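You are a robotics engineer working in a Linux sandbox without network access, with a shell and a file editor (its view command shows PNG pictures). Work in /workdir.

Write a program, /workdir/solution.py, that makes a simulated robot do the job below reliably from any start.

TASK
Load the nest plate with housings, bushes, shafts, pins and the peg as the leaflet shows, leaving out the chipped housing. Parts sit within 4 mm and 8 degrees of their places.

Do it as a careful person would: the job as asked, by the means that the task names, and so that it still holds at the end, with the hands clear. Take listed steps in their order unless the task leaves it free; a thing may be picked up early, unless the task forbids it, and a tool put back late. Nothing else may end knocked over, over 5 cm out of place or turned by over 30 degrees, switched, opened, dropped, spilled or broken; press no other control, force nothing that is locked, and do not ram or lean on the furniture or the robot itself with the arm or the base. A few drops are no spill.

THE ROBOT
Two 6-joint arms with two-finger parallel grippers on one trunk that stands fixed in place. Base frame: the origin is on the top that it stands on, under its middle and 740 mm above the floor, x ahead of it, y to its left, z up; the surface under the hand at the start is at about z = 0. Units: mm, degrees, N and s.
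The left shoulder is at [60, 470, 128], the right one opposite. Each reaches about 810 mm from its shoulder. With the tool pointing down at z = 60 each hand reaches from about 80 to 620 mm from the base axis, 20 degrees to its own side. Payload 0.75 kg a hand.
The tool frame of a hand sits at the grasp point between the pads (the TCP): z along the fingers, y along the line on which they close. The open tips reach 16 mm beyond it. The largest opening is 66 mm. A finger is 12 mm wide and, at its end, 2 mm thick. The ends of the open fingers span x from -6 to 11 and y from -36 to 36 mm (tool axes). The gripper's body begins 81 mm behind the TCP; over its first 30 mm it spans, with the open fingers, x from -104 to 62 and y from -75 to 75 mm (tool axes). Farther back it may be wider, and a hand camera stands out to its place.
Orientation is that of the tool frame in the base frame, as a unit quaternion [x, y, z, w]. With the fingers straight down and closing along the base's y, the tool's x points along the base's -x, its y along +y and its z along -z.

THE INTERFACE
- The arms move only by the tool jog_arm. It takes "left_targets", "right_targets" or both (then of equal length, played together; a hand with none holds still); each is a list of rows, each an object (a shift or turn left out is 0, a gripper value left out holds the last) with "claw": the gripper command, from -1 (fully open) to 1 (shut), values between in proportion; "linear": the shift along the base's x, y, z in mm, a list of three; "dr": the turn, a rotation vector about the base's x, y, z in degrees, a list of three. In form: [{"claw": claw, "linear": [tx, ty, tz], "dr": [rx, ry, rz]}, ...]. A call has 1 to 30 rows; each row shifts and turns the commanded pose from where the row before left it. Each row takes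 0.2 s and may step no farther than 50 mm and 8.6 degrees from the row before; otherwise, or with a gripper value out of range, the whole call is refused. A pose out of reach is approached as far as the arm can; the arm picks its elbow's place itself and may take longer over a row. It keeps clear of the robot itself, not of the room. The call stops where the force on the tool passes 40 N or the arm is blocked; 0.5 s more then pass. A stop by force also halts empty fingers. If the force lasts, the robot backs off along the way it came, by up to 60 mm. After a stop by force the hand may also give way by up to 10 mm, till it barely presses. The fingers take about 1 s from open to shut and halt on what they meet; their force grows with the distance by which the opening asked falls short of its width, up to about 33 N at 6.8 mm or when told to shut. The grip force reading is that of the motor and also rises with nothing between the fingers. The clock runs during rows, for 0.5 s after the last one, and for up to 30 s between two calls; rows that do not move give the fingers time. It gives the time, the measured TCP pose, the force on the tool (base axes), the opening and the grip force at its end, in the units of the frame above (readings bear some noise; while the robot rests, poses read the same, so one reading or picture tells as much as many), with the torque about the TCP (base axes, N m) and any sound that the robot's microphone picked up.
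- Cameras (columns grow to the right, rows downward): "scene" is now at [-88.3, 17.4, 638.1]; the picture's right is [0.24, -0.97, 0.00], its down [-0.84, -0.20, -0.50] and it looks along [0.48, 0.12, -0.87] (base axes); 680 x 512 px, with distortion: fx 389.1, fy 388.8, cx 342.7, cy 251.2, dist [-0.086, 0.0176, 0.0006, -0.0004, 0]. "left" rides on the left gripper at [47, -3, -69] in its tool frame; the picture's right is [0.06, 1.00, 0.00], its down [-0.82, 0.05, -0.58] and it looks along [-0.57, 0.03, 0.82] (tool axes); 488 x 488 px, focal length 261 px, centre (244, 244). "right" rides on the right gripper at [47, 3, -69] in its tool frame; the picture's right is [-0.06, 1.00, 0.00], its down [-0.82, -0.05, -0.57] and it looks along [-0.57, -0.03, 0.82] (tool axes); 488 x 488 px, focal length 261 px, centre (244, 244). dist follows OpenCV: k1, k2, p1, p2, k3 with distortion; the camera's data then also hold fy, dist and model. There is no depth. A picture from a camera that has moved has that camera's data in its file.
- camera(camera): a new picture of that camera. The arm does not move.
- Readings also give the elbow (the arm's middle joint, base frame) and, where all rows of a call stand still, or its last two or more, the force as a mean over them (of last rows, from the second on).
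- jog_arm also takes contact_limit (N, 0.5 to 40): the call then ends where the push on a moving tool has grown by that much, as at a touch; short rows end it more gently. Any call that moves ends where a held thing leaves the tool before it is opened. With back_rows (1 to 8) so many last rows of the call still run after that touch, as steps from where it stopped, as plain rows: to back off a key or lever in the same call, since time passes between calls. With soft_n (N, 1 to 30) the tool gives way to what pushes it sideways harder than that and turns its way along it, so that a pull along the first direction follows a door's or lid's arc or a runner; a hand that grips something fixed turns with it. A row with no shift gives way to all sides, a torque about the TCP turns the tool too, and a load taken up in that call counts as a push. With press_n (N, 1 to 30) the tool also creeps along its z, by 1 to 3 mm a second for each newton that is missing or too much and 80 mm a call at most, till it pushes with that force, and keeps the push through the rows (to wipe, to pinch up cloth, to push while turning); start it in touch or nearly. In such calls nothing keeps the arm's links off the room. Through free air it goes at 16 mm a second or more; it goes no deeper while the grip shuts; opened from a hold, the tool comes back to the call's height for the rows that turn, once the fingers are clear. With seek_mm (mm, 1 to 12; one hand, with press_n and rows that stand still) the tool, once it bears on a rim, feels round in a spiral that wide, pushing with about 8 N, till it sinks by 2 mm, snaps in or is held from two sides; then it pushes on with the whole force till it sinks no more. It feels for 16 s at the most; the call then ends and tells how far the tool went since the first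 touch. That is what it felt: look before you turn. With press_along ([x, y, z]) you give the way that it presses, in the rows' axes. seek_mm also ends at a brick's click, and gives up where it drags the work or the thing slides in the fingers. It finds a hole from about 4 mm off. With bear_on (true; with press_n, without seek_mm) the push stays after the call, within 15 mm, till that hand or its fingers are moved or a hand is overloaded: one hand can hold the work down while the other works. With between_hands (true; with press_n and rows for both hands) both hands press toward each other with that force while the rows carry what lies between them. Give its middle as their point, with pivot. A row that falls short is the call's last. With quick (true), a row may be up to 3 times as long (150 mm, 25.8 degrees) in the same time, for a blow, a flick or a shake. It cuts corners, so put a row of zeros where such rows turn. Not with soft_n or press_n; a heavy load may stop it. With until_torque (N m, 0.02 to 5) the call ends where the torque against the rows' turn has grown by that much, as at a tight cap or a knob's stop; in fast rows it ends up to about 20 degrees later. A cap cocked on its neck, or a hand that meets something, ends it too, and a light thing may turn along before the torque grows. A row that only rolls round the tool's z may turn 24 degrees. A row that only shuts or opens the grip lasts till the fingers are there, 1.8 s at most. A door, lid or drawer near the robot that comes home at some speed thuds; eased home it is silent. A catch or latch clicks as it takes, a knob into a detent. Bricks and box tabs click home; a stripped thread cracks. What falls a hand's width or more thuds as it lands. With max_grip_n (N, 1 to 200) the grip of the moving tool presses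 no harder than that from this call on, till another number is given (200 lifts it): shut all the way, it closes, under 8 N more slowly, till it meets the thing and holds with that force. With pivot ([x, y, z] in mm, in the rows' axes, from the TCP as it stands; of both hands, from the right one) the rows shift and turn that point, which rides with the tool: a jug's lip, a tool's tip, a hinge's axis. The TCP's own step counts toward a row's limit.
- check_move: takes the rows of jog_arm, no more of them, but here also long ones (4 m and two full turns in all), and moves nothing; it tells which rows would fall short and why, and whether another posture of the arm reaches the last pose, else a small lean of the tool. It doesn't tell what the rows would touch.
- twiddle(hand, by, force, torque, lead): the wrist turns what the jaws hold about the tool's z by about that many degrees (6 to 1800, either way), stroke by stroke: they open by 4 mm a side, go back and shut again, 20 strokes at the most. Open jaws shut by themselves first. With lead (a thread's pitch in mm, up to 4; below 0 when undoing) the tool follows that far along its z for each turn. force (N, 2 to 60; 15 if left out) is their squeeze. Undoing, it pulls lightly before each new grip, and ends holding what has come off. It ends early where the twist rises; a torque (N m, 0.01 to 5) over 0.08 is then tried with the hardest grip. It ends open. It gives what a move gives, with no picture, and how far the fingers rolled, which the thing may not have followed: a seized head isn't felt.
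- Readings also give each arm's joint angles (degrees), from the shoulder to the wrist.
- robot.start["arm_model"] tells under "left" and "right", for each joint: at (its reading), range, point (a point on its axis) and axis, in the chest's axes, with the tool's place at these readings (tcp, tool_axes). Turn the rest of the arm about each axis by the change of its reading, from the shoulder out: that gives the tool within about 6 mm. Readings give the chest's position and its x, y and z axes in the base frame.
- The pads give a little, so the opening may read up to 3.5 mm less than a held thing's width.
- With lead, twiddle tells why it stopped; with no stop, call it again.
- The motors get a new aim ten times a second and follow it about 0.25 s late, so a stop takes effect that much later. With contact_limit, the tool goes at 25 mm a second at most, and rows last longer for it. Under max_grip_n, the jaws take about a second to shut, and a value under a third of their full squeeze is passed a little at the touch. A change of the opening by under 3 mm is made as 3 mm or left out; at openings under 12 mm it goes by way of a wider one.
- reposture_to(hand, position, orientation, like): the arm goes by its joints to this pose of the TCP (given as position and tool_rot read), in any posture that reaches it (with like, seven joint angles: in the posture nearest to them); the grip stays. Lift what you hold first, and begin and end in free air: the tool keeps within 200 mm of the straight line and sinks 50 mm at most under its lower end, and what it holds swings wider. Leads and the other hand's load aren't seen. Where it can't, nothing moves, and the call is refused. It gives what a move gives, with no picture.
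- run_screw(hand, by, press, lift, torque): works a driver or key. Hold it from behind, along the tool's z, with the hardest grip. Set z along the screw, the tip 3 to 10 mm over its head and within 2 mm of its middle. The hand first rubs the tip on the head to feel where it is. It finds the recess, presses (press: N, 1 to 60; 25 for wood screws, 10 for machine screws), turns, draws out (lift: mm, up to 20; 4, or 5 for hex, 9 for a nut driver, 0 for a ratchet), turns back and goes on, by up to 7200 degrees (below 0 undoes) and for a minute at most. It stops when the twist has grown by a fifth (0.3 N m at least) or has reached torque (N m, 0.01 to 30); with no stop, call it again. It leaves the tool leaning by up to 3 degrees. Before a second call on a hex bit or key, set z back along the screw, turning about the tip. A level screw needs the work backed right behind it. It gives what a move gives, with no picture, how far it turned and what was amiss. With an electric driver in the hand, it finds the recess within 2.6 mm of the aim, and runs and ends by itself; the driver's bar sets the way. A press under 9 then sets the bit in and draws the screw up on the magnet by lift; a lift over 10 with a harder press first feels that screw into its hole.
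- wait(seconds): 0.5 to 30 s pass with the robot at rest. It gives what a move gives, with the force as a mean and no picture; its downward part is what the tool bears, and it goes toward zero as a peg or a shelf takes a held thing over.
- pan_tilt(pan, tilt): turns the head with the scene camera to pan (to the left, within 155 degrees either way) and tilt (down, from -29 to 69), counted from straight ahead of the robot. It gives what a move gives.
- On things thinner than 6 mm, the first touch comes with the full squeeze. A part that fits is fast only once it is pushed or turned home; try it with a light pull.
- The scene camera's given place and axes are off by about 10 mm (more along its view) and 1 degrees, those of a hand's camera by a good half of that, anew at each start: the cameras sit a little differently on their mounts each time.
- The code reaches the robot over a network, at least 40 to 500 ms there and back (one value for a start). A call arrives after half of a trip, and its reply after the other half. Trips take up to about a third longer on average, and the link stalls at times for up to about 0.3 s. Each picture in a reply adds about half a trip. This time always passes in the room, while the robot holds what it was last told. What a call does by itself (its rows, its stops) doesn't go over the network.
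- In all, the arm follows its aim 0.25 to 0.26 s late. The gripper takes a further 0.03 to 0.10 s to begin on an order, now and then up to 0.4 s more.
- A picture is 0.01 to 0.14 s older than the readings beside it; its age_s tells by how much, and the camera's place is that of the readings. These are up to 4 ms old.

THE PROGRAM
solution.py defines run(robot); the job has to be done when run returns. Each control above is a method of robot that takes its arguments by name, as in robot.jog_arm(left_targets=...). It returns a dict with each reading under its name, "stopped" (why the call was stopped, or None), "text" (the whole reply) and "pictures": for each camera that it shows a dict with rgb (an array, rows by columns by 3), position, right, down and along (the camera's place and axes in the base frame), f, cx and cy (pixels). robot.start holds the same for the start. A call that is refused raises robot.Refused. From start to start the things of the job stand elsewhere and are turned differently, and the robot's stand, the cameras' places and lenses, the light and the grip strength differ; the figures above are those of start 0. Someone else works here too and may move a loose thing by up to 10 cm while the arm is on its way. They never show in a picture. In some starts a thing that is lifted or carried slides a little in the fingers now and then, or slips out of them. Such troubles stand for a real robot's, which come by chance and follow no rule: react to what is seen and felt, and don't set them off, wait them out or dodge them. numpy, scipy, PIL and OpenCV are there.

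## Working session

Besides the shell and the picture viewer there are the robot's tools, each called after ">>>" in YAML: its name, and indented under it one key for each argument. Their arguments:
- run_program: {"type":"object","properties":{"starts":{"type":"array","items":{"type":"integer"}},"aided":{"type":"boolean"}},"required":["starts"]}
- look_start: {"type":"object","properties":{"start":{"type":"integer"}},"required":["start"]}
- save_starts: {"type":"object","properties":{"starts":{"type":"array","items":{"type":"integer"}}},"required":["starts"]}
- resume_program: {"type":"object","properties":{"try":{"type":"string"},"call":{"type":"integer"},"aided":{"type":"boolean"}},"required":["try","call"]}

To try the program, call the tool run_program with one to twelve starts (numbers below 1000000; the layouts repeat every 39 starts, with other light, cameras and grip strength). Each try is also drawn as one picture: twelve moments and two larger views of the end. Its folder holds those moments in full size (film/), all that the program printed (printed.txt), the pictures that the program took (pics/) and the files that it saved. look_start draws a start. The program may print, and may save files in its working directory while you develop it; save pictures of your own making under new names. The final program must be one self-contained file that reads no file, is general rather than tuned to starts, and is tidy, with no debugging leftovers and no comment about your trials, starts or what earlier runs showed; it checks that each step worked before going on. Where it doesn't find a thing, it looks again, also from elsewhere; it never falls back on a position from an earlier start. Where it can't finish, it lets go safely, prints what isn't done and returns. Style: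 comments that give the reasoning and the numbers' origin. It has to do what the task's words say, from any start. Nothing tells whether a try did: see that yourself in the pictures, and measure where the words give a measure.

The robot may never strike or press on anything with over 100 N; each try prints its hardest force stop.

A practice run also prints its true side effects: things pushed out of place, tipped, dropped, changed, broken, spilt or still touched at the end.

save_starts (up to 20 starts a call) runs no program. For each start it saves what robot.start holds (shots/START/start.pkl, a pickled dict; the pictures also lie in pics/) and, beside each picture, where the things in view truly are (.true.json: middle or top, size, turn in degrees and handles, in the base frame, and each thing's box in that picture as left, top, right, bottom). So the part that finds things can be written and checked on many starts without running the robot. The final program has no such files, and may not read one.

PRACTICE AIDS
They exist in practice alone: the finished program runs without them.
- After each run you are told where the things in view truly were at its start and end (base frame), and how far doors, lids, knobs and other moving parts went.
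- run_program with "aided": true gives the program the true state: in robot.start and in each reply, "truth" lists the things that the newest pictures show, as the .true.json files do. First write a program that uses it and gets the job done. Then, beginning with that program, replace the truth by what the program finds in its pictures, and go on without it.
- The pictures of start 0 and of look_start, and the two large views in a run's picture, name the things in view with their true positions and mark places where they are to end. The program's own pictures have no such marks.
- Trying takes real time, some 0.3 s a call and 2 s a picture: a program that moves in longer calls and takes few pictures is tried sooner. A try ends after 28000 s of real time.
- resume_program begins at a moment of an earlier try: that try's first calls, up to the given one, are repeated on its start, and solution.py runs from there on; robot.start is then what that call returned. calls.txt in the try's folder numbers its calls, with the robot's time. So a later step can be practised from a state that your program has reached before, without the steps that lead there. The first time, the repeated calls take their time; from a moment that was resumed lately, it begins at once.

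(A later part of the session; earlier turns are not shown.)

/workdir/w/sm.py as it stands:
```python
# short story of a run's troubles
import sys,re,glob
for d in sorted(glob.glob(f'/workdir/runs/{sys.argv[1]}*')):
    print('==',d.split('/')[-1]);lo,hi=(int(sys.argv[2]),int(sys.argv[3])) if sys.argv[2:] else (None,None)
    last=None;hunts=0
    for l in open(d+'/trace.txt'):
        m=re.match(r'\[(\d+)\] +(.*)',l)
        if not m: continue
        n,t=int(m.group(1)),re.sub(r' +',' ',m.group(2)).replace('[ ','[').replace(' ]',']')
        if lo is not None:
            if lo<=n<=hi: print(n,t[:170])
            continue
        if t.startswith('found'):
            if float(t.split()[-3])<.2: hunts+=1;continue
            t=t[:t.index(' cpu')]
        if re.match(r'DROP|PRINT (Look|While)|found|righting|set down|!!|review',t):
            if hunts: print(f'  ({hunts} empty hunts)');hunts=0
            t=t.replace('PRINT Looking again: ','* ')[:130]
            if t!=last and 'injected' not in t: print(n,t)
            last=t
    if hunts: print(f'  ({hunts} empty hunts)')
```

>>> run_program:
  starts: [46,57,61,33,36,51,40,38,27,29,73,41]
  aided: true

```text
start 46: the program ran to its end; ended at 1503 s after 792 calls; force stops 4, the hardest at 45 N; side effects: none; picture: runs/018_start46/film.png
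truly, at the start (base frame, mm): printed housing middle [129.0, 38.0, 10.0], turned -161.0 degrees; printed housing middle [81.0, 255.0, 12.0], turned -55.0 degrees; flanged bush middle [396.0, -230.0, 11.0], turned 54.0 degrees; steel shaft middle [219.0, -272.0, 38.0], turned -92.0 degrees; thick pin middle [113.0, -322.0, 29.0], turned -88.0 degrees; printed housing middle [273.0, 408.0, 10.0], turned -28.0 degrees; printed housing middle [456.0, 517.0, 12.0], turned -3.0 degrees; flanged bush middle [332.0, -465.0, 11.0], turned 41.0 degrees; steel shaft middle [217.0, -327.0, 38.0], turned -92.0 degrees; thick pin middle [434.0, -147.0, 29.0], turned -62.0 degrees; printed housing middle [431.0, 390.0, 10.0], turned 16.0 degrees; printed housing middle [168.0, 296.0, 12.0], turned 90.0 degrees; flanged bush middle [356.0, -353.0, 11.0], turned 164.0 degrees; steel shaft middle [214.0, -383.0, 38.0], turned -92.0 degrees; thick pin middle [125.0, -112.0, 29.0], turned 111.0 degrees; ready peg middle [385.0, 10.0, 17.0], turned -171.0 degrees
truly, at the end (base frame, mm): printed housing middle [319.0, -57.0, 24.0], turned -90.0 degrees; printed housing middle [232.0, 112.0, 26.0], turned -90.0 degrees; flanged bush middle [330.0, 76.0, 29.0], turned -33.0 degrees; steel shaft middle [233.0, 27.0, 47.0], turned -76.0 degrees; thick pin middle [233.0, -59.0, 43.0], turned -86.0 degrees; printed housing middle [233.0, 26.0, 24.0], turned -90.0 degrees; printed housing middle [233.0, -59.0, 26.0], turned -90.0 degrees; flanged bush middle [320.0, -57.0, 31.0], turned 102.0 degrees; steel shaft middle [334.0, 125.0, 26.0], turned -153.0 degrees; thick pin middle [319.0, 27.0, 43.0], turned -46.0 degrees; printed housing middle [416.0, 154.0, 10.0], turned -74.0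 degrees; printed housing middle [319.0, 27.0, 26.0], turned 90.0 degrees; flanged bush middle [233.0, 26.0, 31.0], turned -150.0 degrees; steel shaft middle [320.0, -57.0, 47.0], turned -76.0 degrees; thick pin middle [232.0, 112.0, 43.0], turned 142.0 degrees; ready peg middle [318.0, -132.0, 35.0], turned -142.0 degrees
[792] Not done: no green housing is seated in A1.
[792] Not done: no bush is seated in A1.
[792] Not done: no shaft is seated in A1.

start 57: the program ran to its end; ended at 890 s after 539 calls; force stops 0; side effects: none; picture: runs/018_start57/film.png
truly, at the start (base frame, mm): printed housing middle [71.0, 118.0, 10.0], turned -24.0 degrees; printed housing middle [207.0, 319.0, 12.0], turned -92.0 degrees; flanged bush middle [506.0, -373.0, 11.0], turned 20.0 degrees; steel shaft middle [240.0, -267.0, 38.0], turned -90.0 degrees; thick pin middle [71.0, -162.0, 29.0], turned -152.0 degrees; printed housing middle [231.0, 451.0, 10.0], turned -86.0 degrees; printed housing middle [445.0, 451.0, 12.0], turned 81.0 degrees; flanged bush middle [378.0, -198.0, 11.0], turned 35.0 degrees; steel shaft middle [240.0, -323.0, 38.0], turned -90.0 degrees; thick pin middle [289.0, -192.0, 29.0], turned -91.0 degrees; printed housing middle [353.0, 393.0, 10.0], turned 177.0 degrees; printed housing middle [412.0, 129.0, 12.0], turned 135.0 degrees; flanged bush middle [113.0, -245.0, 11.0], turned -178.0 degrees; steel shaft middle [240.0, -379.0, 38.0], turned -90.0 degrees; thick pin middle [164.0, -56.0, 29.0], turned -138.0 degrees; ready peg middle [555.0, -198.0, 17.0], turned -146.0 degrees
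truly, at the end (base frame, mm): printed housing middle [319.0, -7.0, 24.0], turned -90.0 degrees; printed housing middle [232.0, 162.0, 26.0], turned -90.0 degrees; flanged bush middle [320.0, 160.0, 31.0], turned 141.0 degrees; steel shaft middle [232.0, 75.0, 47.0], turned -60.0 degrees; thick pin middle [233.0, -10.0, 43.0], turned -167.0 degrees; printed housing middle [319.0, 161.0, 24.0], turned -90.0 degrees; printed housing middle [317.0, 76.0, 26.0], turned 90.0 degrees; flanged bush middle [320.0, -7.0, 31.0], turned 46.0 degrees; steel shaft middle [320.0, -7.0, 47.0], turned -74.0 degrees; thick pin middle [316.0, 75.0, 43.0], turned -75.0 degrees; printed housing middle [231.0, 76.0, 24.0], turned 90.0 degrees; printed housing middle [233.0, -9.0, 26.0], turned 90.0 degrees; flanged bush middle [231.0, 75.0, 31.0], turned -179.0 degrees; steel shaft middle [320.0, 160.0, 47.0], turned -14.0 degrees; thick pin middle [232.0, 162.0, 43.0], turned 177.0 degrees; ready peg middle [318.0, -82.0, 35.0], turned 34.0 degrees
[539] The plate is loaded.

start 61: the program ran to its end; ended at 753 s after 446 calls; force stops 0; side effects: none; picture: runs/018_start61/film.png
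truly, at the start (base frame, mm): printed housing middle [203.0, 323.0, 10.0], turned 78.0 degrees; printed housing middle [43.0, 265.0, 12.0], turned 46.0 degrees; flanged bush middle [352.0, -402.0, 11.0], turned -131.0 degrees; steel shaft middle [198.0, -309.0, 38.0], turned -90.0 degrees; thick pin middle [366.0, -273.0, 29.0], turned -56.0 degrees; printed housing middle [289.0, 282.0, 10.0], turned -115.0 degrees; printed housing middle [121.0, 90.0, 12.0], turned 45.0 degrees; flanged bush middle [322.0, -482.0, 11.0], turned -101.0 degrees; steel shaft middle [198.0, -365.0, 38.0], turned -90.0 degrees; thick pin middle [519.0, -339.0, 29.0], turned -105.0 degrees; printed housing middle [553.0, 255.0, 10.0], turned 69.0 degrees; printed housing middle [427.0, 394.0, 12.0], turned -49.0 degrees; flanged bush middle [433.0, 1.0, 11.0], turned -168.0 degrees; steel shaft middle [198.0, -421.0, 38.0], turned -90.0 degrees; thick pin middle [121.0, -253.0, 29.0], turned 10.0 degrees; ready peg middle [387.0, -203.0, 17.0], turned -62.0 degrees
truly, at the end (base frame, mm): printed housing middle [317.0, -57.0, 24.0], turned 90.0 degrees; printed housing middle [232.0, 112.0, 26.0], turned 90.0 degrees; flanged bush middle [317.0, -57.0, 31.0], turned -86.0 degrees; steel shaft middle [317.0, -56.0, 47.0], turned -75.0 degrees; thick pin middle [232.0, -58.0, 43.0], turned -10.0 degrees; printed housing middle [318.0, 112.0, 24.0], turned -89.0 degrees; printed housing middle [318.0, 26.0, 26.0], turned 90.0 degrees; flanged bush middle [234.0, 27.0, 31.0], turned -30.0 degrees; steel shaft middle [234.0, 28.0, 47.0], turned -61.0 degrees; thick pin middle [318.0, 25.0, 43.0], turned -60.0 degrees; printed housing middle [233.0, 27.0, 24.0], turned -90.0 degrees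; printed housing middle [231.0, -57.0, 26.0], turned -90.0 degrees; flanged bush middle [317.0, 112.0, 31.0], turned 177.0 degrees; steel shaft middle [317.0, 112.0, 47.0], turned 180.0 degrees; thick pin middle [232.0, 112.0, 43.0], turned 9.0 degrees; ready peg middle [318.0, -132.0, 35.0], turned -45.0 degrees
[446] The plate is loaded.

start 33: the program ran to its end; ended at 1037 s after 541 calls; force stops 0; side effects: none; picture: runs/018_start33/film.png
truly, at the start (base frame, mm): printed housing middle [146.0, 312.0, 10.0], turned -104.0 degrees; printed housing middle [141.0, 168.0, 12.0], turned -107.0 degrees; flanged bush middle [459.0, 94.0, 11.0], turned 92.0 degrees; steel shaft middle [189.0, -129.0, 38.0], turned -64.0 degrees; thick pin middle [475.0, 170.0, 29.0], turned 116.0 degrees; printed housing middle [279.0, 401.0, 10.0], turned 44.0 degrees; printed housing middle [607.0, 514.0, 12.0], turned -42.0 degrees; flanged bush middle [590.0, -166.0, 11.0], turned -1.0 degrees; steel shaft middle [213.0, -180.0, 38.0], turned -64.0 degrees; thick pin middle [607.0, -223.0, 29.0], turned 179.0 degrees; printed housing middle [501.0, 474.0, 10.0], turned -11.0 degrees; printed housing middle [351.0, 539.0, 12.0], turned 18.0 degrees; flanged bush middle [392.0, -88.0, 11.0], turned -165.0 degrees; steel shaft middle [238.0, -230.0, 38.0], turned -64.0 degrees; thick pin middle [421.0, -157.0, 29.0], turned 23.0 degrees; ready peg middle [468.0, -98.0, 17.0], turned -32.0 degrees
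truly, at the end (base frame, mm): printed housing middle [367.0, 92.0, 24.0], turned -90.0 degrees; printed housing middle [369.0, 176.0, 26.0], turned -91.0 degrees; flanged bush middle [282.0, 177.0, 31.0], turned 46.0 degrees; steel shaft middle [367.0, 261.0, 47.0], turned -18.0 degrees; thick pin middle [369.0, 177.0, 43.0], turned 101.0 degrees; printed housing middle [367.0, 261.0, 24.0], turned 90.0 degrees; printed housing middle [281.0, 262.0, 26.0], turned -91.0 degrees; flanged bush middle [367.0, 92.0, 31.0], turned 60.0 degrees; steel shaft middle [283.0, 177.0, 47.0], turned -19.0 degrees; thick pin middle [283.0, 90.0, 43.0], turned -136.0 degrees; printed housing middle [282.0, 177.0, 24.0], turned -90.0 degrees; printed housing middle [283.0, 91.0, 26.0], turned -90.0 degrees; flanged bush middle [367.0, 261.0, 31.0], turned -135.0 degrees; steel shaft middle [367.0, 92.0, 47.0], turned -64.0 degrees; thick pin middle [282.0, 262.0, 43.0], turned 83.0 degrees; ready peg middle [368.0, 18.0, 35.0], turned -16.0 degrees
[541] The plate is loaded.

start 36: the program ran to its end; ended at 882 s after 541 calls; force stops 0; side effects: none; picture: runs/018_start36/film.png
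truly, at the start (base frame, mm): printed housing middle [366.0, 357.0, 10.0], turned 61.0 degrees; printed housing middle [262.0, 495.0, 12.0], turned -33.0 degrees; flanged bush middle [411.0, -190.0, 11.0], turned 149.0 degrees; steel shaft middle [237.0, -203.0, 38.0], turned -88.0 degrees; thick pin middle [353.0, -330.0, 29.0], turned 162.0 degrees; printed housing middle [575.0, 483.0, 10.0], turned -21.0 degrees; printed housing middle [348.0, 534.0, 12.0], turned 109.0 degrees; flanged bush middle [456.0, -38.0, 11.0], turned -170.0 degrees; steel shaft middle [239.0, -259.0, 38.0], turned -88.0 degrees; thick pin middle [413.0, -272.0, 29.0], turned 145.0 degrees; printed housing middle [598.0, 397.0, 10.0], turned 169.0 degrees; printed housing middle [481.0, 508.0, 12.0], turned 132.0 degrees; flanged bush middle [492.0, 118.0, 11.0], turned -40.0 degrees; steel shaft middle [240.0, -315.0, 38.0], turned -88.0 degrees; thick pin middle [109.0, -58.0, 29.0], turned -163.0 degrees; ready peg middle [475.0, -110.0, 17.0], turned 47.0 degrees
truly, at the end (base frame, mm): printed housing middle [368.0, 212.0, 24.0], turned 90.0 degrees; printed housing middle [283.0, 43.0, 26.0], turned -90.0 degrees; flanged bush middle [368.0, 40.0, 31.0], turned 148.0 degrees; steel shaft middle [368.0, 40.0, 47.0], turned -89.0 degrees; thick pin middle [283.0, 212.0, 43.0], turned -123.0 degrees; printed housing middle [282.0, 128.0, 24.0], turned -90.0 degrees; printed housing middle [368.0, 126.0, 26.0], turned 89.0 degrees; flanged bush middle [282.0, 128.0, 31.0], turned -128.0 degrees; steel shaft middle [368.0, 213.0, 47.0], turned -45.0 degrees; thick pin middle [284.0, 43.0, 43.0], turned -170.0 degrees; printed housing middle [367.0, 41.0, 24.0], turned 90.0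 degrees; printed housing middle [282.0, 212.0, 26.0], turned 90.0 degrees; flanged bush middle [368.0, 212.0, 31.0], turned -39.0 degrees; steel shaft middle [282.0, 129.0, 47.0], turned -59.0 degrees; thick pin middle [368.0, 126.0, 43.0], turned -133.0 degrees; ready peg middle [368.0, -32.0, 35.0], turned 62.0 degrees
[541] The plate is loaded.

start 51: the program ran to its end; ended at 524 s after 301 calls; force stops 0; side effects: none; picture: runs/018_start51/film.png
truly, at the start (base frame, mm): printed housing middle [138.0, 124.0, 10.0], turned -62.0 degrees; printed housing middle [424.0, 398.0, 12.0], turned -110.0 degrees; flanged bush middle [494.0, -6.0, 11.0], turned 93.0 degrees; steel shaft middle [252.0, -254.0, 38.0], turned -95.0 degrees; thick pin middle [484.0, -145.0, 29.0], turned 143.0 degrees; printed housing middle [326.0, 415.0, 10.0], turned 69.0 degrees; printed housing middle [347.0, 296.0, 12.0], turned 91.0 degrees; flanged bush middle [61.0, -219.0, 11.0], turned -178.0 degrees; steel shaft middle [247.0, -310.0, 38.0], turned -95.0 degrees; thick pin middle [378.0, -156.0, 29.0], turned 109.0 degrees; printed housing middle [235.0, 334.0, 10.0], turned 123.0 degrees; printed housing middle [542.0, 409.0, 12.0], turned 62.0 degrees; flanged bush middle [223.0, -175.0, 11.0], turned -156.0 degrees; steel shaft middle [242.0, -366.0, 38.0], turned -95.0 degrees; thick pin middle [384.0, -412.0, 29.0], turned 173.0 degrees; ready peg middle [426.0, -103.0, 17.0], turned 135.0 degrees
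truly, at the end (base frame, mm): printed housing middle [369.0, 161.0, 24.0], turned -90.0 degrees; printed housing middle [282.0, 162.0, 26.0], turned -90.0 degrees; flanged bush middle [494.0, -6.0, 11.0], turned 93.0 degrees; steel shaft middle [252.0, -254.0, 38.0], turned -95.0 degrees; thick pin middle [484.0, -145.0, 29.0], turned 143.0 degrees; printed housing middle [282.0, 76.0, 24.0], turned 90.0 degrees; printed housing middle [283.0, -9.0, 26.0], turned 90.0 degrees; flanged bush middle [61.0, -219.0, 11.0], turned -178.0 degrees; steel shaft middle [247.0, -310.0, 38.0], turned -95.0 degrees; thick pin middle [378.0, -156.0, 29.0], turned 109.0 degrees; printed housing middle [369.0, -9.0, 24.0], turned 90.0 degrees; printed housing middle [368.0, 76.0, 26.0], turned 90.0 degrees; flanged bush middle [369.0, -9.0, 31.0], turned -168.0 degrees; steel shaft middle [242.0, -366.0, 38.0], turned -95.0 degrees; thick pin middle [384.0, -412.0, 29.0], turned 173.0 degrees; ready peg middle [426.0, -103.0, 17.0], turned 135.0 degrees
[301] Not done: no bush is seated in A1.
[301] Not done: no bush is seated in B2.
[301] Not done: no shaft is seated in A1.
[301] Not done: no shaft is seated in A3.
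[301] Not done: no shaft is seated in B2.
[301] Not done: no pin is seated in A2.
[301] Not done: no pin is seated in B1.
[301] Not done: no pin is seated in B3.
[301] Not done: no peg is seated in READY.

start 40: the program ran to its end; ended at 1337 s after 728 calls; force stops 0; side effects: none; picture: runs/018_start40/film.png
truly, at the start (base frame, mm): printed housing middle [215.0, 155.0, 10.0], turned 143.0 degrees; printed housing middle [115.0, 281.0, 12.0], turned 36.0 degrees; flanged bush middle [639.0, -284.0, 11.0], turned -65.0 degrees; steel shaft middle [259.0, -273.0, 38.0], turned -97.0 degrees; thick pin middle [608.0, -425.0, 29.0], turned -121.0 degrees; printed housing middle [235.0, 465.0, 10.0], turned 11.0 degrees; printed housing middle [326.0, 334.0, 12.0], turned -112.0 degrees; flanged bush middle [514.0, -98.0, 11.0], turned -152.0 degrees; steel shaft middle [252.0, -329.0, 38.0], turned -97.0 degrees; thick pin middle [660.0, -196.0, 29.0], turned 168.0 degrees; printed housing middle [297.0, 204.0, 10.0], turned -97.0 degrees; flanged bush middle [366.0, -502.0, 11.0], turned 9.0 degrees; steel shaft middle [245.0, -384.0, 38.0], turned -97.0 degrees; thick pin middle [531.0, -291.0, 29.0], turned -113.0 degrees; ready peg middle [452.0, -272.0, 17.0], turned 162.0 degrees; pin stand middle [277.0, -332.0, 10.0], turned -97.0 degrees
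truly, at the end (base frame, mm): printed housing middle [369.0, -107.0, 24.0], turned 90.0 degrees; printed housing middle [369.0, -23.0, 26.0], turned 90.0 degrees; flanged bush middle [367.0, 64.0, 31.0], turned 34.0 degrees; steel shaft middle [369.0, -107.0, 47.0], turned -97.0 degrees; thick pin middle [368.0, -23.0, 43.0], turned -75.0 degrees; printed housing middle [283.0, -22.0, 24.0], turned -90.0 degrees; printed housing middle [283.0, 61.0, 26.0], turned -90.0 degrees; flanged bush middle [283.0, -21.0, 31.0], turned -136.0 degrees; steel shaft middle [367.0, 64.0, 47.0], turned -64.0 degrees; thick pin middle [283.0, 60.0, 43.0], turned -51.0 degrees; printed housing middle [367.0, 63.0, 24.0], turned -90.0 degrees; printed housing middle [282.0, -107.0, 26.0], turned 90.0 degrees; flanged bush middle [369.0, -107.0, 31.0], turned 54.0 degrees; steel shaft middle [284.0, -21.0, 47.0], turned -65.0 degrees; thick pin middle [282.0, -108.0, 43.0], turned -83.0 degrees; ready peg middle [368.0, -183.0, 35.0], turned -94.0 degrees
[728] The plate is loaded.

start 38: the program ran to its end; ended at 876 s after 460 calls; force stops 0; side effects: none; picture: runs/018_start38/film.png
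truly, at the start (base frame, mm): printed housing middle [35.0, 292.0, 10.0], turned 71.0 degrees; printed housing middle [345.0, 371.0, 12.0], turned -42.0 degrees; flanged bush middle [450.0, -137.0, 11.0], turned 53.0 degrees; steel shaft middle [243.0, -250.0, 38.0], turned -89.0 degrees; thick pin middle [27.0, -296.0, 29.0], turned 87.0 degrees; printed housing middle [463.0, 133.0, 10.0], turned 112.0 degrees; printed housing middle [419.0, 464.0, 12.0], turned -170.0 degrees; flanged bush middle [254.0, -448.0, 11.0], turned 109.0 degrees; steel shaft middle [244.0, -306.0, 38.0], turned -89.0 degrees; thick pin middle [143.0, 12.0, 29.0], turned 54.0 degrees; printed housing middle [452.0, 372.0, 10.0], turned -126.0 degrees; printed housing middle [203.0, 445.0, 12.0], turned -114.0 degrees; flanged bush middle [130.0, -122.0, 11.0], turned -106.0 degrees; steel shaft middle [244.0, -362.0, 38.0], turned -89.0 degrees; thick pin middle [148.0, -212.0, 29.0], turned 12.0 degrees; ready peg middle [547.0, -331.0, 17.0], turned -32.0 degrees
truly, at the end (base frame, mm): printed housing middle [233.0, 27.0, 24.0], turned 89.0 degrees; printed housing middle [233.0, -58.0, 26.0], turned -90.0 degrees; flanged bush middle [233.0, 27.0, 31.0], turned 84.0 degrees; steel shaft middle [319.0, -59.0, 47.0], turned -74.0 degrees; thick pin middle [234.0, -58.0, 43.0], turned 58.0 degrees; printed housing middle [319.0, -58.0, 24.0], turned 91.0 degrees; printed housing middle [233.0, 113.0, 26.0], turned 90.0 degrees; flanged bush middle [319.0, -59.0, 31.0], turned 156.0 degrees; steel shaft middle [318.0, 113.0, 47.0], turned -81.0 degrees; thick pin middle [232.0, 114.0, 43.0], turned 67.0 degrees; printed housing middle [318.0, 113.0, 24.0], turned -90.0 degrees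; printed housing middle [319.0, 27.0, 26.0], turned -90.0 degrees; flanged bush middle [318.0, 113.0, 31.0], turned -74.0 degrees; steel shaft middle [234.0, 27.0, 47.0], turned -58.0 degrees; thick pin middle [320.0, 27.0, 43.0], turned -3.0 degrees; ready peg middle [318.0, -132.0, 35.0], turned 8.0 degrees
[460] The plate is loaded.

start 27: the program ran to its end; ended at 898 s after 545 calls; force stops 0; side effects: none; picture: runs/018_start27/film.png
truly, at the start (base frame, mm): printed housing middle [539.0, 287.0, 10.0], turned 83.0 degrees; printed housing middle [332.0, 337.0, 12.0], turned -84.0 degrees; flanged bush middle [563.0, -461.0, 11.0], turned 40.0 degrees; steel shaft middle [344.0, -275.0, 38.0], turned -88.0 degrees; thick pin middle [339.0, -473.0, 29.0], turned 59.0 degrees; printed housing middle [197.0, 408.0, 10.0], turned -103.0 degrees; printed housing middle [488.0, -53.0, 12.0], turned -144.0 degrees; flanged bush middle [104.0, -194.0, 11.0], turned 11.0 degrees; steel shaft middle [347.0, -331.0, 38.0], turned -88.0 degrees; thick pin middle [96.0, -256.0, 29.0], turned 48.0 degrees; printed housing middle [473.0, 72.0, 10.0], turned -171.0 degrees; printed housing middle [107.0, 262.0, 12.0], turned 39.0 degrees; flanged bush middle [313.0, -530.0, 11.0], turned 152.0 degrees; steel shaft middle [349.0, -387.0, 38.0], turned -88.0 degrees; thick pin middle [221.0, -156.0, 29.0], turned -28.0 degrees; ready peg middle [481.0, -201.0, 17.0], turned 31.0 degrees
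truly, at the end (base frame, mm): printed housing middle [367.0, 62.0, 24.0], turned 90.0 degrees; printed housing middle [368.0, -24.0, 26.0], turned -90.0 degrees; flanged bush middle [368.0, 63.0, 31.0], turned 106.0 degrees; steel shaft middle [370.0, -108.0, 47.0], turned -88.0 degrees; thick pin middle [368.0, -25.0, 43.0], turned 119.0 degrees; printed housing middle [282.0, -23.0, 24.0], turned -90.0 degrees; printed housing middle [283.0, -107.0, 26.0], turned -90.0 degrees; flanged bush middle [370.0, -108.0, 31.0], turned -20.0 degrees; steel shaft middle [282.0, -23.0, 47.0], turned -72.0 degrees; thick pin middle [281.0, 61.0, 43.0], turned 49.0 degrees; printed housing middle [369.0, -108.0, 24.0], turned 90.0 degrees; printed housing middle [281.0, 61.0, 26.0], turned 90.0 degrees; flanged bush middle [282.0, -23.0, 31.0], turned -178.0 degrees; steel shaft middle [368.0, 63.0, 47.0], turned -27.0 degrees; thick pin middle [284.0, -107.0, 43.0], turned 33.0 degrees; ready peg middle [368.0, -182.0, 49.0], turned 52.0 degrees
[545] The plate is loaded.

start 29: the program ran to its end; ended at 896 s after 491 calls; force stops 0; side effects: none; picture: runs/018_start29/film.png
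truly, at the start (base frame, mm): printed housing middle [301.0, 297.0, 10.0], turned 73.0 degrees; printed housing middle [188.0, 402.0, 12.0], turned 89.0 degrees; flanged bush middle [456.0, -7.0, 11.0], turned 97.0 degrees; steel shaft middle [309.0, -230.0, 38.0], turned -79.0 degrees; thick pin middle [243.0, -446.0, 29.0], turned 155.0 degrees; printed housing middle [108.0, 191.0, 10.0], turned 97.0 degrees; printed housing middle [534.0, 512.0, 12.0], turned 151.0 degrees; flanged bush middle [492.0, -86.0, 11.0], turned -46.0 degrees; steel shaft middle [319.0, -285.0, 38.0], turned -79.0 degrees; thick pin middle [71.0, -297.0, 29.0], turned 120.0 degrees; printed housing middle [387.0, 420.0, 10.0], turned -155.0 degrees; printed housing middle [329.0, 531.0, 12.0], turned -108.0 degrees; flanged bush middle [75.0, -185.0, 11.0], turned 71.0 degrees; steel shaft middle [330.0, -340.0, 38.0], turned -79.0 degrees; thick pin middle [216.0, -207.0, 29.0], turned 109.0 degrees; ready peg middle [558.0, -276.0, 17.0], turned -109.0 degrees
truly, at the end (base frame, mm): printed housing middle [367.0, 162.0, 24.0], turned 90.0 degrees; printed housing middle [369.0, 77.0, 26.0], turned 90.0 degrees; flanged bush middle [368.0, 162.0, 31.0], turned 81.0 degrees; steel shaft middle [370.0, -6.0, 47.0], turned -36.0 degrees; thick pin middle [283.0, 164.0, 43.0], turned -102.0 degrees; printed housing middle [283.0, 77.0, 24.0], turned 90.0 degrees; printed housing middle [283.0, 163.0, 26.0], turned 90.0 degrees; flanged bush middle [370.0, -7.0, 31.0], turned -36.0 degrees; steel shaft middle [368.0, 162.0, 47.0], turned -5.0 degrees; thick pin middle [284.0, -7.0, 43.0], turned 89.0 degrees; printed housing middle [369.0, -7.0, 24.0], turned 90.0 degrees;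 printed housing middle [283.0, -8.0, 26.0], turned 90.0 degrees; flanged bush middle [283.0, 76.0, 31.0], turned 56.0 degrees; steel shaft middle [283.0, 77.0, 47.0], turned -36.0 degrees; thick pin middle [369.0, 77.0, 43.0], turned 137.0 degrees; ready peg middle [368.0, -82.0, 35.0], turned -65.0 degrees
[491] The plate is loaded.

start 73: the program ran to its end; ended at 1036 s after 509 calls; force stops 0; side effects: none; picture: runs/018_start73/film.png
truly, at the start (base frame, mm): printed housing middle [324.0, 513.0, 10.0], turned 106.0 degrees; printed housing middle [353.0, 172.0, 12.0], turned 84.0 degrees; flanged bush middle [422.0, -277.0, 11.0], turned 177.0 degrees; steel shaft middle [293.0, -281.0, 38.0], turned -91.0 degrees; thick pin middle [180.0, -173.0, 29.0], turned -12.0 degrees; printed housing middle [181.0, 151.0, 10.0], turned -24.0 degrees; printed housing middle [511.0, -90.0, 12.0], turned 9.0 degrees; flanged bush middle [527.0, -220.0, 11.0], turned 29.0 degrees; steel shaft middle [291.0, -337.0, 38.0], turned -91.0 degrees; thick pin middle [205.0, -433.0, 29.0], turned 118.0 degrees; printed housing middle [591.0, 372.0, 10.0], turned -84.0 degrees; printed housing middle [202.0, 266.0, 12.0], turned -155.0 degrees; flanged bush middle [92.0, -331.0, 11.0], turned 93.0 degrees; steel shaft middle [290.0, -393.0, 38.0], turned -91.0 degrees; thick pin middle [205.0, -325.0, 29.0], turned 151.0 degrees; ready peg middle [423.0, -461.0, 17.0], turned 133.0 degrees
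truly, at the end (base frame, mm): printed housing middle [369.0, 63.0, 24.0], turned 90.0 degrees; printed housing middle [368.0, -23.0, 26.0], turned 91.0 degrees; flanged bush middle [282.0, -24.0, 31.0], turned -152.0 degrees; steel shaft middle [369.0, -110.0, 47.0], turned -90.0 degrees; thick pin middle [282.0, 61.0, 43.0], turned -12.0 degrees; printed housing middle [369.0, -109.0, 24.0], turned -90.0 degrees; printed housing middle [283.0, -107.0, 26.0], turned 90.0 degrees; flanged bush middle [369.0, 63.0, 31.0], turned 56.0 degrees; steel shaft middle [281.0, -24.0, 47.0], turned -75.0 degrees; thick pin middle [284.0, -106.0, 43.0], turned 135.0 degrees; printed housing middle [282.0, -24.0, 24.0], turned -90.0 degrees; printed housing middle [282.0, 61.0, 26.0], turned -90.0 degrees; flanged bush middle [369.0, -110.0, 31.0], turned 64.0 degrees; steel shaft middle [369.0, 64.0, 47.0], turned -45.0 degrees; thick pin middle [368.0, -23.0, 43.0], turned 167.0 degrees; ready peg middle [368.0, -182.0, 35.0], turned 179.0 degrees
[509] The plate is loaded.

start 41: the program ran to its end; ended at 929 s after 545 calls; force stops 0; side effects: none; picture: runs/018_start41/film.png
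truly, at the start (base frame, mm): printed housing middle [381.0, 569.0, 10.0], turned 88.0 degrees; printed housing middle [208.0, 476.0, 12.0], turned -28.0 degrees; flanged bush middle [390.0, 183.0, 11.0], turned 82.0 degrees; steel shaft middle [268.0, -84.0, 38.0], turned -99.0 degrees; thick pin middle [319.0, 0.0, 29.0], turned -10.0 degrees; printed housing middle [297.0, 448.0, 12.0], turned 86.0 degrees; flanged bush middle [516.0, -69.0, 11.0], turned 110.0 degrees; steel shaft middle [259.0, -140.0, 38.0], turned -99.0 degrees; thick pin middle [107.0, -163.0, 29.0], turned 25.0 degrees; printed housing middle [491.0, 502.0, 10.0], turned 166.0 degrees; printed housing middle [450.0, 699.0, 12.0], turned 20.0 degrees; flanged bush middle [445.0, -17.0, 11.0], turned 109.0 degrees; steel shaft middle [250.0, -195.0, 38.0], turned -99.0 degrees; thick pin middle [379.0, -103.0, 29.0], turned -135.0 degrees; ready peg middle [182.0, -19.0, 17.0], turned -153.0 degrees; chipped housing middle [395.0, 445.0, 10.0], turned -100.0 degrees
truly, at the end (base frame, mm): printed housing middle [319.0, 311.0, 24.0], turned 90.0 degrees; printed housing middle [319.0, 226.0, 26.0], turned -90.0 degrees; flanged bush middle [232.0, 226.0, 31.0], turned -159.0 degrees; steel shaft middle [232.0, 226.0, 47.0], turned -85.0 degrees; thick pin middle [320.0, 225.0, 43.0], turned 5.0 degrees; printed housing middle [232.0, 227.0, 24.0], turned -90.0 degrees; printed housing middle [232.0, 312.0, 26.0], turned 91.0 degrees; flanged bush middle [318.0, 144.0, 31.0], turned 126.0 degrees; steel shaft middle [320.0, 311.0, 47.0], turned -57.0 degrees; thick pin middle [231.0, 311.0, 43.0], turned 67.0 degrees; printed housing middle [318.0, 143.0, 24.0], turned -90.0 degrees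; printed housing middle [233.0, 141.0, 26.0], turned -90.0 degrees; flanged bush middle [320.0, 311.0, 31.0], turned 125.0 degrees; steel shaft middle [318.0, 143.0, 47.0], turned -45.0 degrees; thick pin middle [233.0, 141.0, 43.0], turned -106.0 degrees; ready peg middle [318.0, 68.0, 35.0], turned -139.0 degrees
[545] The plate is loaded.
```

```bash
cd /workdir && python3 w/sm.py 018
```

```text
== 018_start27
36 * a chipped housing stays where it is.
419 review 3
458 found [369.3 63.6 34.6] lean 22.59 0.66
458 righting bush 0.00 left [511.6 -52.8 52.1 -7.4 1.9] [335.4 -52.2 28. -7.8 -20.]
475 set down [-0.6 0.7 3.5] 0.32 0.10
481 found [254. 221.3 11.] lean 0.00 0.86
512 review 3
== 018_start29
191 * a bush is not where it was.
197 found [76.6 -185.7 11.] lean 0.00 0.53
199 * a bush is not where it was.
205 found [76.6 -185.5 11.] lean 0.00 0.55
207 * a bush is not where it was.
213 found [76.9 -185.3 11.] lean 0.00 0.56
215 * a bush is not where it was.
221 found [76.8 -185.2 11.] lean 0.00 0.54
223 * a bush is not where it was.
229 found [76.8 -185.2 11.] lean 0.00 0.54
342 set down [-0.6 0.4 1.8] 0.15 1.00
435 set down [-0.5 -0.1 1.1] 0.00 0.66
490 review 3
== 018_start33
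60 * a chipped housing stays where it is.
310 set down [-0.5 -0.3 0.6] 0.19 1.00
407 set down [-0. -0.4 -0.] 0.13 0.86
464 review 3
494 found [368.7 264.8 35.9] lean 23.36 0.58
494 righting bush 0.00 left [372.7 -33.6 52.7 1.1 -6.6] [274.4 -17.8 25.6 2.8 -30.]
511 set down [-3.8 0.8 1.1] 0.36 0.86
540 review 3
== 018_start36
81 * a chipped housing stays where it is.
324 set down [0.4 0. -0.4] 0.18 1.00
419 set down [0.5 -0.1 -0.9] 0.12 0.78
477 review 3
489 found [290.1 124.7 35.7] lean 26.83 0.65
489 righting bush 0.00 left [414.9 -56.5 53.2 -3.2 6.] [374.9 -74. 28.1 -1. -20.]
507 set down [2.2 1.2 -6.] 0.55 0.03
513 found [158.7 132.3 11.] lean 0.00 0.93
540 review 3
== 018_start38
60 * a chipped housing stays where it is.
151 * no room for the fingers.
169 set down [2.1 2.8 -1.5] 0.03 0.86
446 review 3
== 018_start40
85 * a green housing could not be seen all round.
88 * a chipped housing stays where it is.
285 * a bush does not seem to sit in A1.
293 found [368.9 64.6 40.4] lean 31.62 0.77
300 review 3
307 righting bush 0.82 left [513.5 -53.5 57.1 -55.3 -0.7] [395.4 -44.7 31.2 14.7 30.]
324 set down [-1.2 0.3 -0.5] 1.14 0.67
423 * a pin is not where it was.
  (1 empty hunts)
491 !! jog_arm stopped in row 7 (right hand): the held thing left the tool; the commanded pose is now the measured one []
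491 * stopped in row 7 (right hand): the held thing left the tool.
499 found [149.8 41.8 28.5] lean 0.00 0.85
505 review 3
584 * the fingers missed a peg.
591 found [456.8 -264. 16.1] lean 179.66 1.00
597 review 3
623 righting peg 2.84 right [451.6 28.3 15.5 57.2 -39.7] [462.3 26. 19.3 -101. 50.]
641 set down [1.9 -3.7 -9.6] 89.94 0.00
647 found [473.7 -264.5 9.7] lean 92.67 1.00
647 righting peg 2.63 right [459. 24.4 14.3 -99.2 -42.7] [429.8 27. 33.3 123. 50.]
666 set down [0. 0.3 0.2] 0.21 0.48
673 found [437.3 -272.2 17.] lean 0.00 1.00
701 review 3
== 018_start41
60 * a chipped housing stays where it is.
182 !! jog_arm stopped in row 4 (left hand): the held thing left the tool; the commanded pose is now the measured one []
182 * stopped in row 4 (left hand): the held thing left the tool.
190 found [311.7 209.1 28.8] lean 0.62 0.90
196 review 3
281 set down [-0.1 0.6 -0.6] 0.21 0.56
287 * a bush has gone from under the hand.
294 found [95.5 -14.1 11.] lean 0.00 0.92
300 found [95.7 -14.2 11.] lean 0.00 0.95
306 review 3
405 set down [-0. 0.5 -0.1] 0.23 1.00
538 review 3
== 018_start46
60 * a chipped housing stays where it is.
424 review 3
449 found [316. 116.1 34.2] lean 20.91 0.69
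449 righting bush 0.00 left [438. -54.3 53.7 -15.1 0.3] [276.4 -49.9 29.8 -10.1 -20.]
466 set down [-2. 2.3 2.] 0.40 0.78
496 review 3
528 found [313.3 114.3 40.] lean 6.34 0.51
534 found [313.5 115.5 38.4] lean 14.94 0.59
  (1 empty hunts)
540 righting bush 0.01 left [441. -55. 55.9 -29. -3.] [263.9 -59.7 30.9 -0.3 10.]
557 set down [-0.7 0.1 -0.2] 0.43 0.73
583 * a bush does not seem to sit in A1.
590 found [325.6 82.6 27.8] lean 177.57 0.77
596 found [325. 82.9 27.6] lean 178.66 0.79
602 review 3
622 found [312.4 141.4 26.5] lean 7.04 0.81
638 !! jog_arm stopped in row 8 (left hand): the force on the tool passed its limit at 40 N (the readings are from after the stop); th
638 * stopped in row 8 (left hand): the force on the tool passed its limit at 40 N (the readings are from after the stop).
649 set down [-2.3 -2.6 -0.4] 1.20 0.94
655 review 3
680 !! jog_arm stopped in row 6 (left hand): the force on the tool passed its limit at 45 N (the readings are from after the stop); th
680 * stopped in row 6 (left hand): the force on the tool passed its limit at 45 N (the readings are from after the stop).
691 set down [3. 5. 1.6] 0.42 0.86
697 review 3
724 !! jog_arm stopped in row 4 (left hand): the force on the tool passed its limit at 44 N (the readings are from after the stop); th
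724 * stopped in row 4 (left hand): the force on the tool passed its limit at 44 N (the readings are from after the stop).
735 set down [-3.5 -3. 1.2] 0.92 0.93
741 review 3
767 !! jog_arm stopped in row 5 (left hand): the force on the tool passed its limit at 43 N (the readings are from after the stop); th
767 * stopped in row 5 (left hand): the force on the tool passed its limit at 43 N (the readings are from after the stop).
778 set down [-3.3 -4.2 1.] 0.53 0.95
784 review 3
== 018_start51
36 * a chipped housing stays where it is.
173 * a bush is not where it was.
179 found [68. -222.4 11.] lean 0.00 0.58
204 * a bush is not where it was.
210 found [68.1 -222.5 11.] lean 0.00 0.58
212 * a bush is not where it was.
218 found [68.1 -222.6 11.] lean 0.00 0.58
220 * a bush is not where it was.
226 found [68.1 -222.3 11.] lean 0.00 0.56
228 * a bush is not where it was.
234 found [67.9 -222.6 11.] lean 0.00 0.58
236 * a bush is not where it was.
242 found [68.1 -222.7 11.] lean 0.00 0.60
244 * a bush is not where it was.
250 found [68.1 -222.4 11.] lean 0.00 0.55
252 * a bush is not where it was.
258 found [67.9 -222.8 11.] lean 0.00 0.56
260 * a bush is not where it was.
266 found [68.1 -222.6 11.] lean 0.00 0.58
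268 * a bush is not where it was.
274 found [68.1 -222.2 11.] lean 0.00 0.57
276 * a bush is not where it was.
282 found [68.1 -222.4 11.] lean 0.00 0.58
284 * a bush is not where it was.
290 found [68.1 -222.4 11.] lean 0.00 0.56
292 * a bush is not where it was.
298 found [68.2 -222.7 11.] lean 0.00 0.58
300 * a bush is not where it was.
== 018_start57
57 * a chipped housing stays where it is.
105 * a blue housing has gone from under the hand.
112 found [200.7 268.8 11.5] lean 0.00 0.93
118 found [200.3 269.4 11.5] lean 0.00 0.94
124 review 3
221 * a bush is not where it was.
227 found [113.9 -245.8 11.] lean 0.00 0.79
269 set down [0.3 1.2 0.1] 0.31 0.51
275 found [131.5 21.7 11.] lean 0.00 0.80
373 set down [-0.3 0.8 -0.1] 0.45 1.00
502 set down [0.1 0.1 -0.7] 0.29 1.00
531 review 3
== 018_start61
60 * a chipped housing stays where it is.
432 review 3
== 018_start73
36 * a chipped housing stays where it is.
448 review 3
475 found [373.2 64.6 33.5] lean 19.11 0.48
488 review 3
```

```bash
cd /workdir && python3 w/sm.py 018_start27 405 460; python3 w/sm.py 018_start27 512 545; cat w/cr.py
```

```text
== 018_start27
406 descend 3 [0.7 -0.4 0.5]
407 plunge [0.1 -0.6 -0.1]
408 plunge [-0.3 -0.1 5.6]
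409 wiggled [-1.7 -1.5 4.9]
413 seat [0. 0. 0.] 0.00 0
413 seen peg READY [0.6 -0.5 0.1 -0. 0.1 -0.] 0.80 [1.]
419 review 3
419 seen green housing B2 [0.5 0.3 0.2 -0. 0.1 0.1] 0.95 [0.6 0.4 0.4]
419 seen green housing A3 [-0.5 -1.6 0.3 0.1 -0. -0.] 1.00 [0.4 0.5 0.6]
419 seen blue housing A2 [0.1 -0.3 0.1 -0. 0.1 0.3] 0.73 [0.4 0.4 0.3]
419 seen blue housing B3 [0.8 -0.8 -0. -0.1 -0. 0.4] 0.95 [0.6 0.7 0.6]
419 seen bush A3 [-0.3 -1.1 -0.6 -0.1 -0.1 0.] 0.83 [0.5 0.5 0.8]
419 seen bush B2 [0.2 0.2 0.2 -0. 0. 0.] 0.81 [0.7 0.4 0.5]
419 seen shaft A3 [-1.3 0.1 -1.4 1.1 1.6 -0.] 0.87 [1. 0.4 1.]
419 seen shaft B2 [0.4 0.7 -1.3 0.6 0.5 -0.] 0.77 [1. 1. 1.]
419 seen pin B3 [0.5 -1.3 -3.4 -1.2 -0.3 -0.] 0.70 [0.7 1. 0.4]
419 seen pin A2 [1. 0.1 -0.9 0. 0.1 -0.] 0.72 [1. 1. 0.9]
419 seen pin B1 [0.7 0.2 -0.8 -0.4 1. 0.] 0.73 [1. 0.5 1.]
419 seen peg READY [-0.6 -0.5 -1. -0.1 0.2 0.] 0.84 [0. 1. 0.3]
426 seen green housing A1 [0.4 -1.3 -0.6 0.1 0. -0.] 0.93 [0.5 0.5 0.5]
432 seen blue housing B1 [-0.6 -0.1 0.1 0.1 0. -0.] 0.98 [0.6 0.5 0.5]
438 seen bush A1 [3.6 -2.8 -1.3 0.1 0.4 -0.] 0.71 [0.6 0.6 0.5]
444 seen shaft A1 [2.3 -1.9 -1.8 0.7 -0.9 -0.] 0.74 [1. 1. 1.]
451 seen pin B3 [0.5 0.5 -1.9 1. 0.3 0.] 0.74 [1. 1. 1.]
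458 hunt bush [366.8 64.8 0.] 3
458 seen bush A1 [3.4 -2.9 -1.1 0.2 0.3 0.] 0.74 [0.6 0.5 0.5]
458 found [369.3 63.6 34.6] lean 22.59 0.66 cpu 1.89
458 righting bush 0.00 left [511.6 -52.8 52.1 -7.4 1.9] [335.4 -52.2 28. -7.8 -20.]
== 018_start27
512 review 3
512 seen green housing B2 [0.5 0.3 0.3 -0. 0. 0.5] 0.93 [0.6 0.4 0.4]
512 seen green housing A3 [-0.6 -1.6 0.2 0.1 -0. -0.] 0.94 [0.4 0.5 0.6]
512 seen blue housing A2 [0.1 -0.7 -0. -0. -0. -0.] 0.76 [0.4 0.4 0.3]
512 seen blue housing B3 [0.8 -1. -0.2 -0.1 -0. 0.4] 0.92 [0.6 0.6 0.6]
512 seen bush A3 [-0.5 -1.2 -0.4 0.1 -0. 0.] 0.82 [0.5 0.5 0.8]
512 seen bush B2 [0.4 0.1 -0.2 -0. 0. 0.] 0.78 [0.6 0.4 0.5]
512 seen shaft A3 [-1. -0.6 -1.5 0.4 1.3 0.] 0.81 [1. 0.3 1.]
512 seen shaft B2 [0.5 0.4 -1.4 0.5 0.6 -0.] 0.81 [1. 1. 1.]
512 seen pin B3 [0.3 -1.4 -2.7 -1.2 -0. 0.] 0.66 [0.6 1. 0.4]
512 seen pin A2 [1.2 -0.9 -2.4 -0.7 0.1 0.] 0.78 [1. 1. 0.9]
512 seen pin B1 [-0.3 0.5 -0.7 0.2 1.4 0.] 0.66 [1. 0.5 1.]
512 seen peg READY [-0.6 -0.7 -0.9 -0.2 0.2 0.] 0.78 [0. 1. 0.2]
519 seen green housing A1 [0. 0.4 -0.4 0. 0. 0.2] 0.99 [0.4 0.4 0.5]
525 seen blue housing B1 [-0.6 -0.1 -0. 0. 0. -0.] 0.95 [0.6 0.5 0.5]
531 seen bush A1 [-0.3 -1.1 -1.3 0. 0.2 0.] 0.77 [0.6 0.6 0.5]
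537 seen shaft A1 [0.9 -0.8 -1.7 0.1 -1. -0.] 0.77 [1. 1. 1.]
544 seen pin B3 [0.4 0.1 -1.9 0.8 0.3 0.] 0.76 [1. 1. 1.]
545 PRINT The plate is loaded.
545 real 936.21 cpu 39.92
# crops: python3 w/cr.py RUN:CALL:x,y,z[:half] ...   (CALL may be a-b for all views in that range)
exec(open('/workdir/w/recs.py').read())
ims=[];lab=[];RR={}
for a in sys.argv[1:]:
    r,n,p,*h=a.split(':');R=RR.setdefault(r,None) or Rec(r);RR[r]=R
    lo,hi=(map(int,n.split('-')) if '-' in n else (int(n),)*2)
    for m in sorted(R.views):
        if lo<=m<=hi:
            v=R.view(m)
            im=crop(v,np.array(p.split(','),float),int(h[0]) if h else 90,320)[0] if p else cv2.resize(np.clip(v.rgb[::-1,::-1,::-1]*1.2,0,255).astype(np.uint8),(320,320),interpolation=cv2.INTER_AREA)
            ims.append(im);lab.append(f'{r[-2:]} {m}')
tile(ims,5,labels=lab)
```

View /workdir/runs/018_start27/film.png

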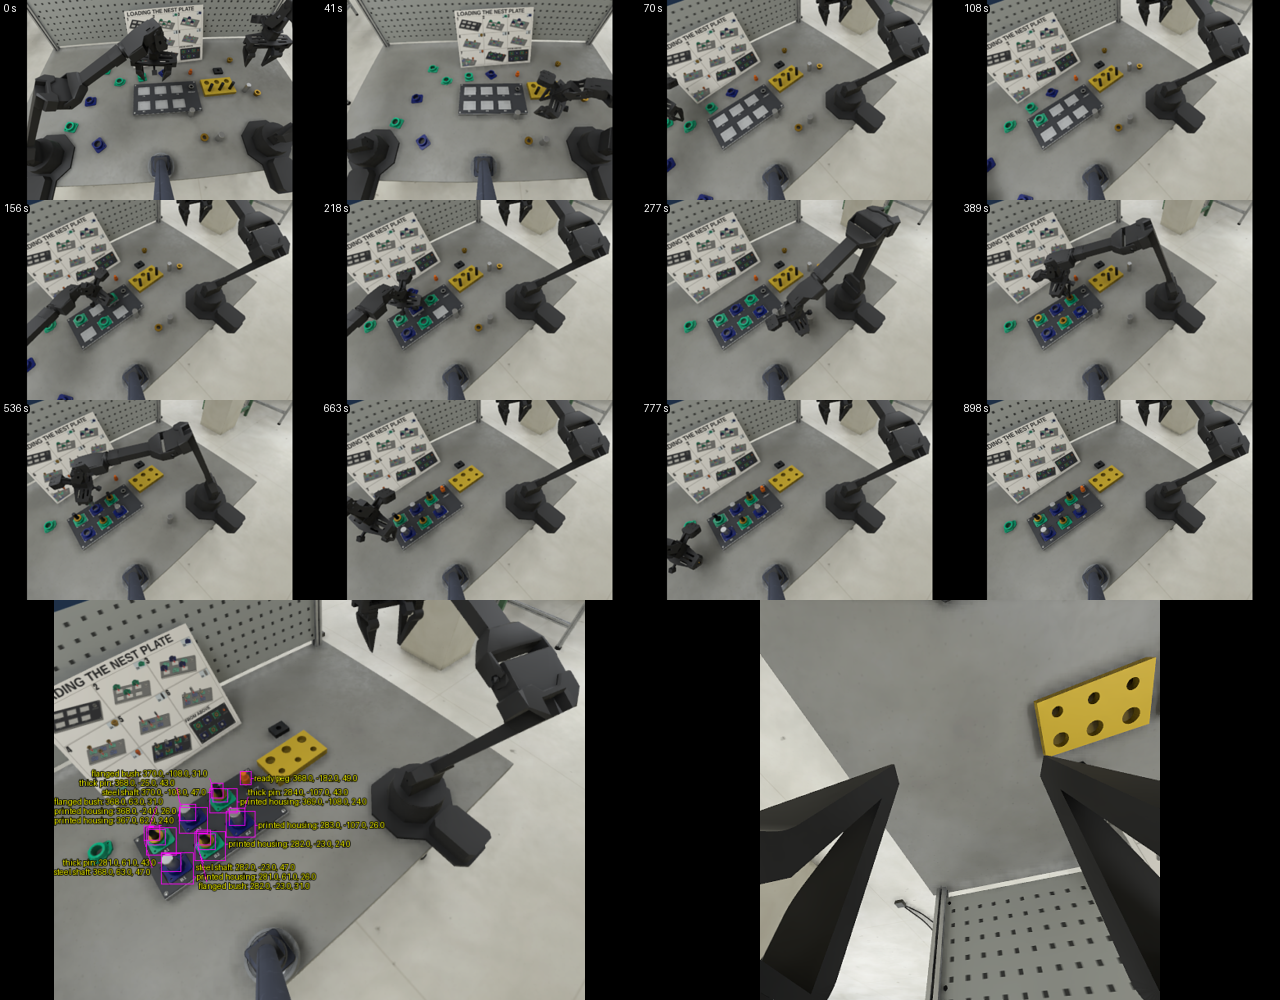

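```bash
cd /workdir && python3 w/sm.py 018_start27 385 413; python3 w/cr.py 018_start27:396-419:368,-182,45:60; cat w/recs.py
```

```text
== 018_start27
387 host [-0.4 -1. 0.] 0.84 86
387 seen pin B1 [-1. 0.4 0.1 -0.1 0.7 0.] 0.83 [1.]
387 peg right [469.8 -192.8] -> READY
389 plan 0.00 [499.9 33. 32.9 -3. 0.] [426. 43.5 51. 1.8 0.]
391 close look [-0.6 -1.2 -0.1] 0.62
392 descend 1 [0.8 0.4 -0.6]
393 grasp miss [-0.4 0.2 -0.6]
394 width 20.30
398 held [-0.3 -0.1 0.7 0. -0.4 -0.] 0.63 38
398 seat [-0.2 -0.4 -0.] 0.76 80
400 held [0. -0.1 -3.5 0.1 -3.2 -0.] 0.63 38
400 seat [-0.2 -0.9 -0.] 0.72 54
402 held [0.7 -0.1 -9.6 0. -4.8 -0.1] 0.63 41
402 seat [-0.6 -1. -0.] 0.88 34
406 descend 3 [0.7 -0.4 0.5]
407 plunge [0.1 -0.6 -0.1]
408 plunge [-0.3 -0.1 5.6]
409 wiggled [-1.7 -1.5 4.9]
413 seat [0. 0. 0.] 0.00 0
413 seen peg READY [0.6 -0.5 0.1 -0. 0.1 -0.] 0.80 [1.]
exec(open('/workdir/w/dev.py').read())
class Rec:
    def __init__(s,name):
        s.dir=glob.glob(f'/workdir/runs/{name}*')[0]
        s.start,s.log,views=pickle.load(open(s.dir+'/rec.pkl','rb'))[:3]
        s.views={v[0]:v for v in views}
    def pic(s,n):
        p=list(s.log[n-1][2]['pictures'].values())[0]
        return dict(p,rgb=cv2.imdecode(p['rgb'],1))
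    def view(s,n):
        _,side,frame,tool,w=s.views[n][:5]
        v=View(s.pic(n),frame);v.hide([placed(tool,b) for b in finger_bodies(w)]);v.tool=tool;v.side=side;v.width=w
        return v
def crop(v,centre,half=60,size=400,raw=False):
    u=v.project(np.array(centre,float)); 
    M=np.array([[size/2/half,0,size/2-u[0]*size/2/half],[0,size/2/half,size/2-u[1]*size/2/half]])
    if v.rgb.shape[0]==v.rgb.shape[1]: M=np.array([[-1,0,size],[0,-1,size]])@np.vstack([M,[0,0,1]])
    im=cv2.warpAffine(np.clip(v.rgb[...,::-1]*1.2,0,255).astype(np.uint8),M,(size,size),flags=cv2.INTER_CUBIC)
    return im,M
def overlay(im,M,v,shape,frame,col=(0,0,255)):
    P,N,K=shape.edges(v,frame); uv=v.project(placed(frame,P)); ok=v.shows(uv)
    for u,o in zip(uv@M[:,:2].T+M[:,2],ok): cv2.circle(im,tuple(u.round().astype(int).tolist()),1,col if o else (255,255,0),-1)
    return im
KINDS={k.name:k for k in (GREEN,BLUE,BUSH,SHAFT,PIN,PEG,RACK,STAND)}
def restore(s):
    arms=[Arm(FakeRobot,side) for side in SHOULDERS]
    for a,d in zip(arms,s['arms']): vars(a).update(d)
    B=Bench(s['plate'],s['leaflet'],Obstacle(*s['wall']))
    for d in s['things']:
        t=Thing(KINDS[d['kind']],d['frame'],1,1);vars(t).update(d,kind=t.kind);B.things.append(t)
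    return arms,B
```

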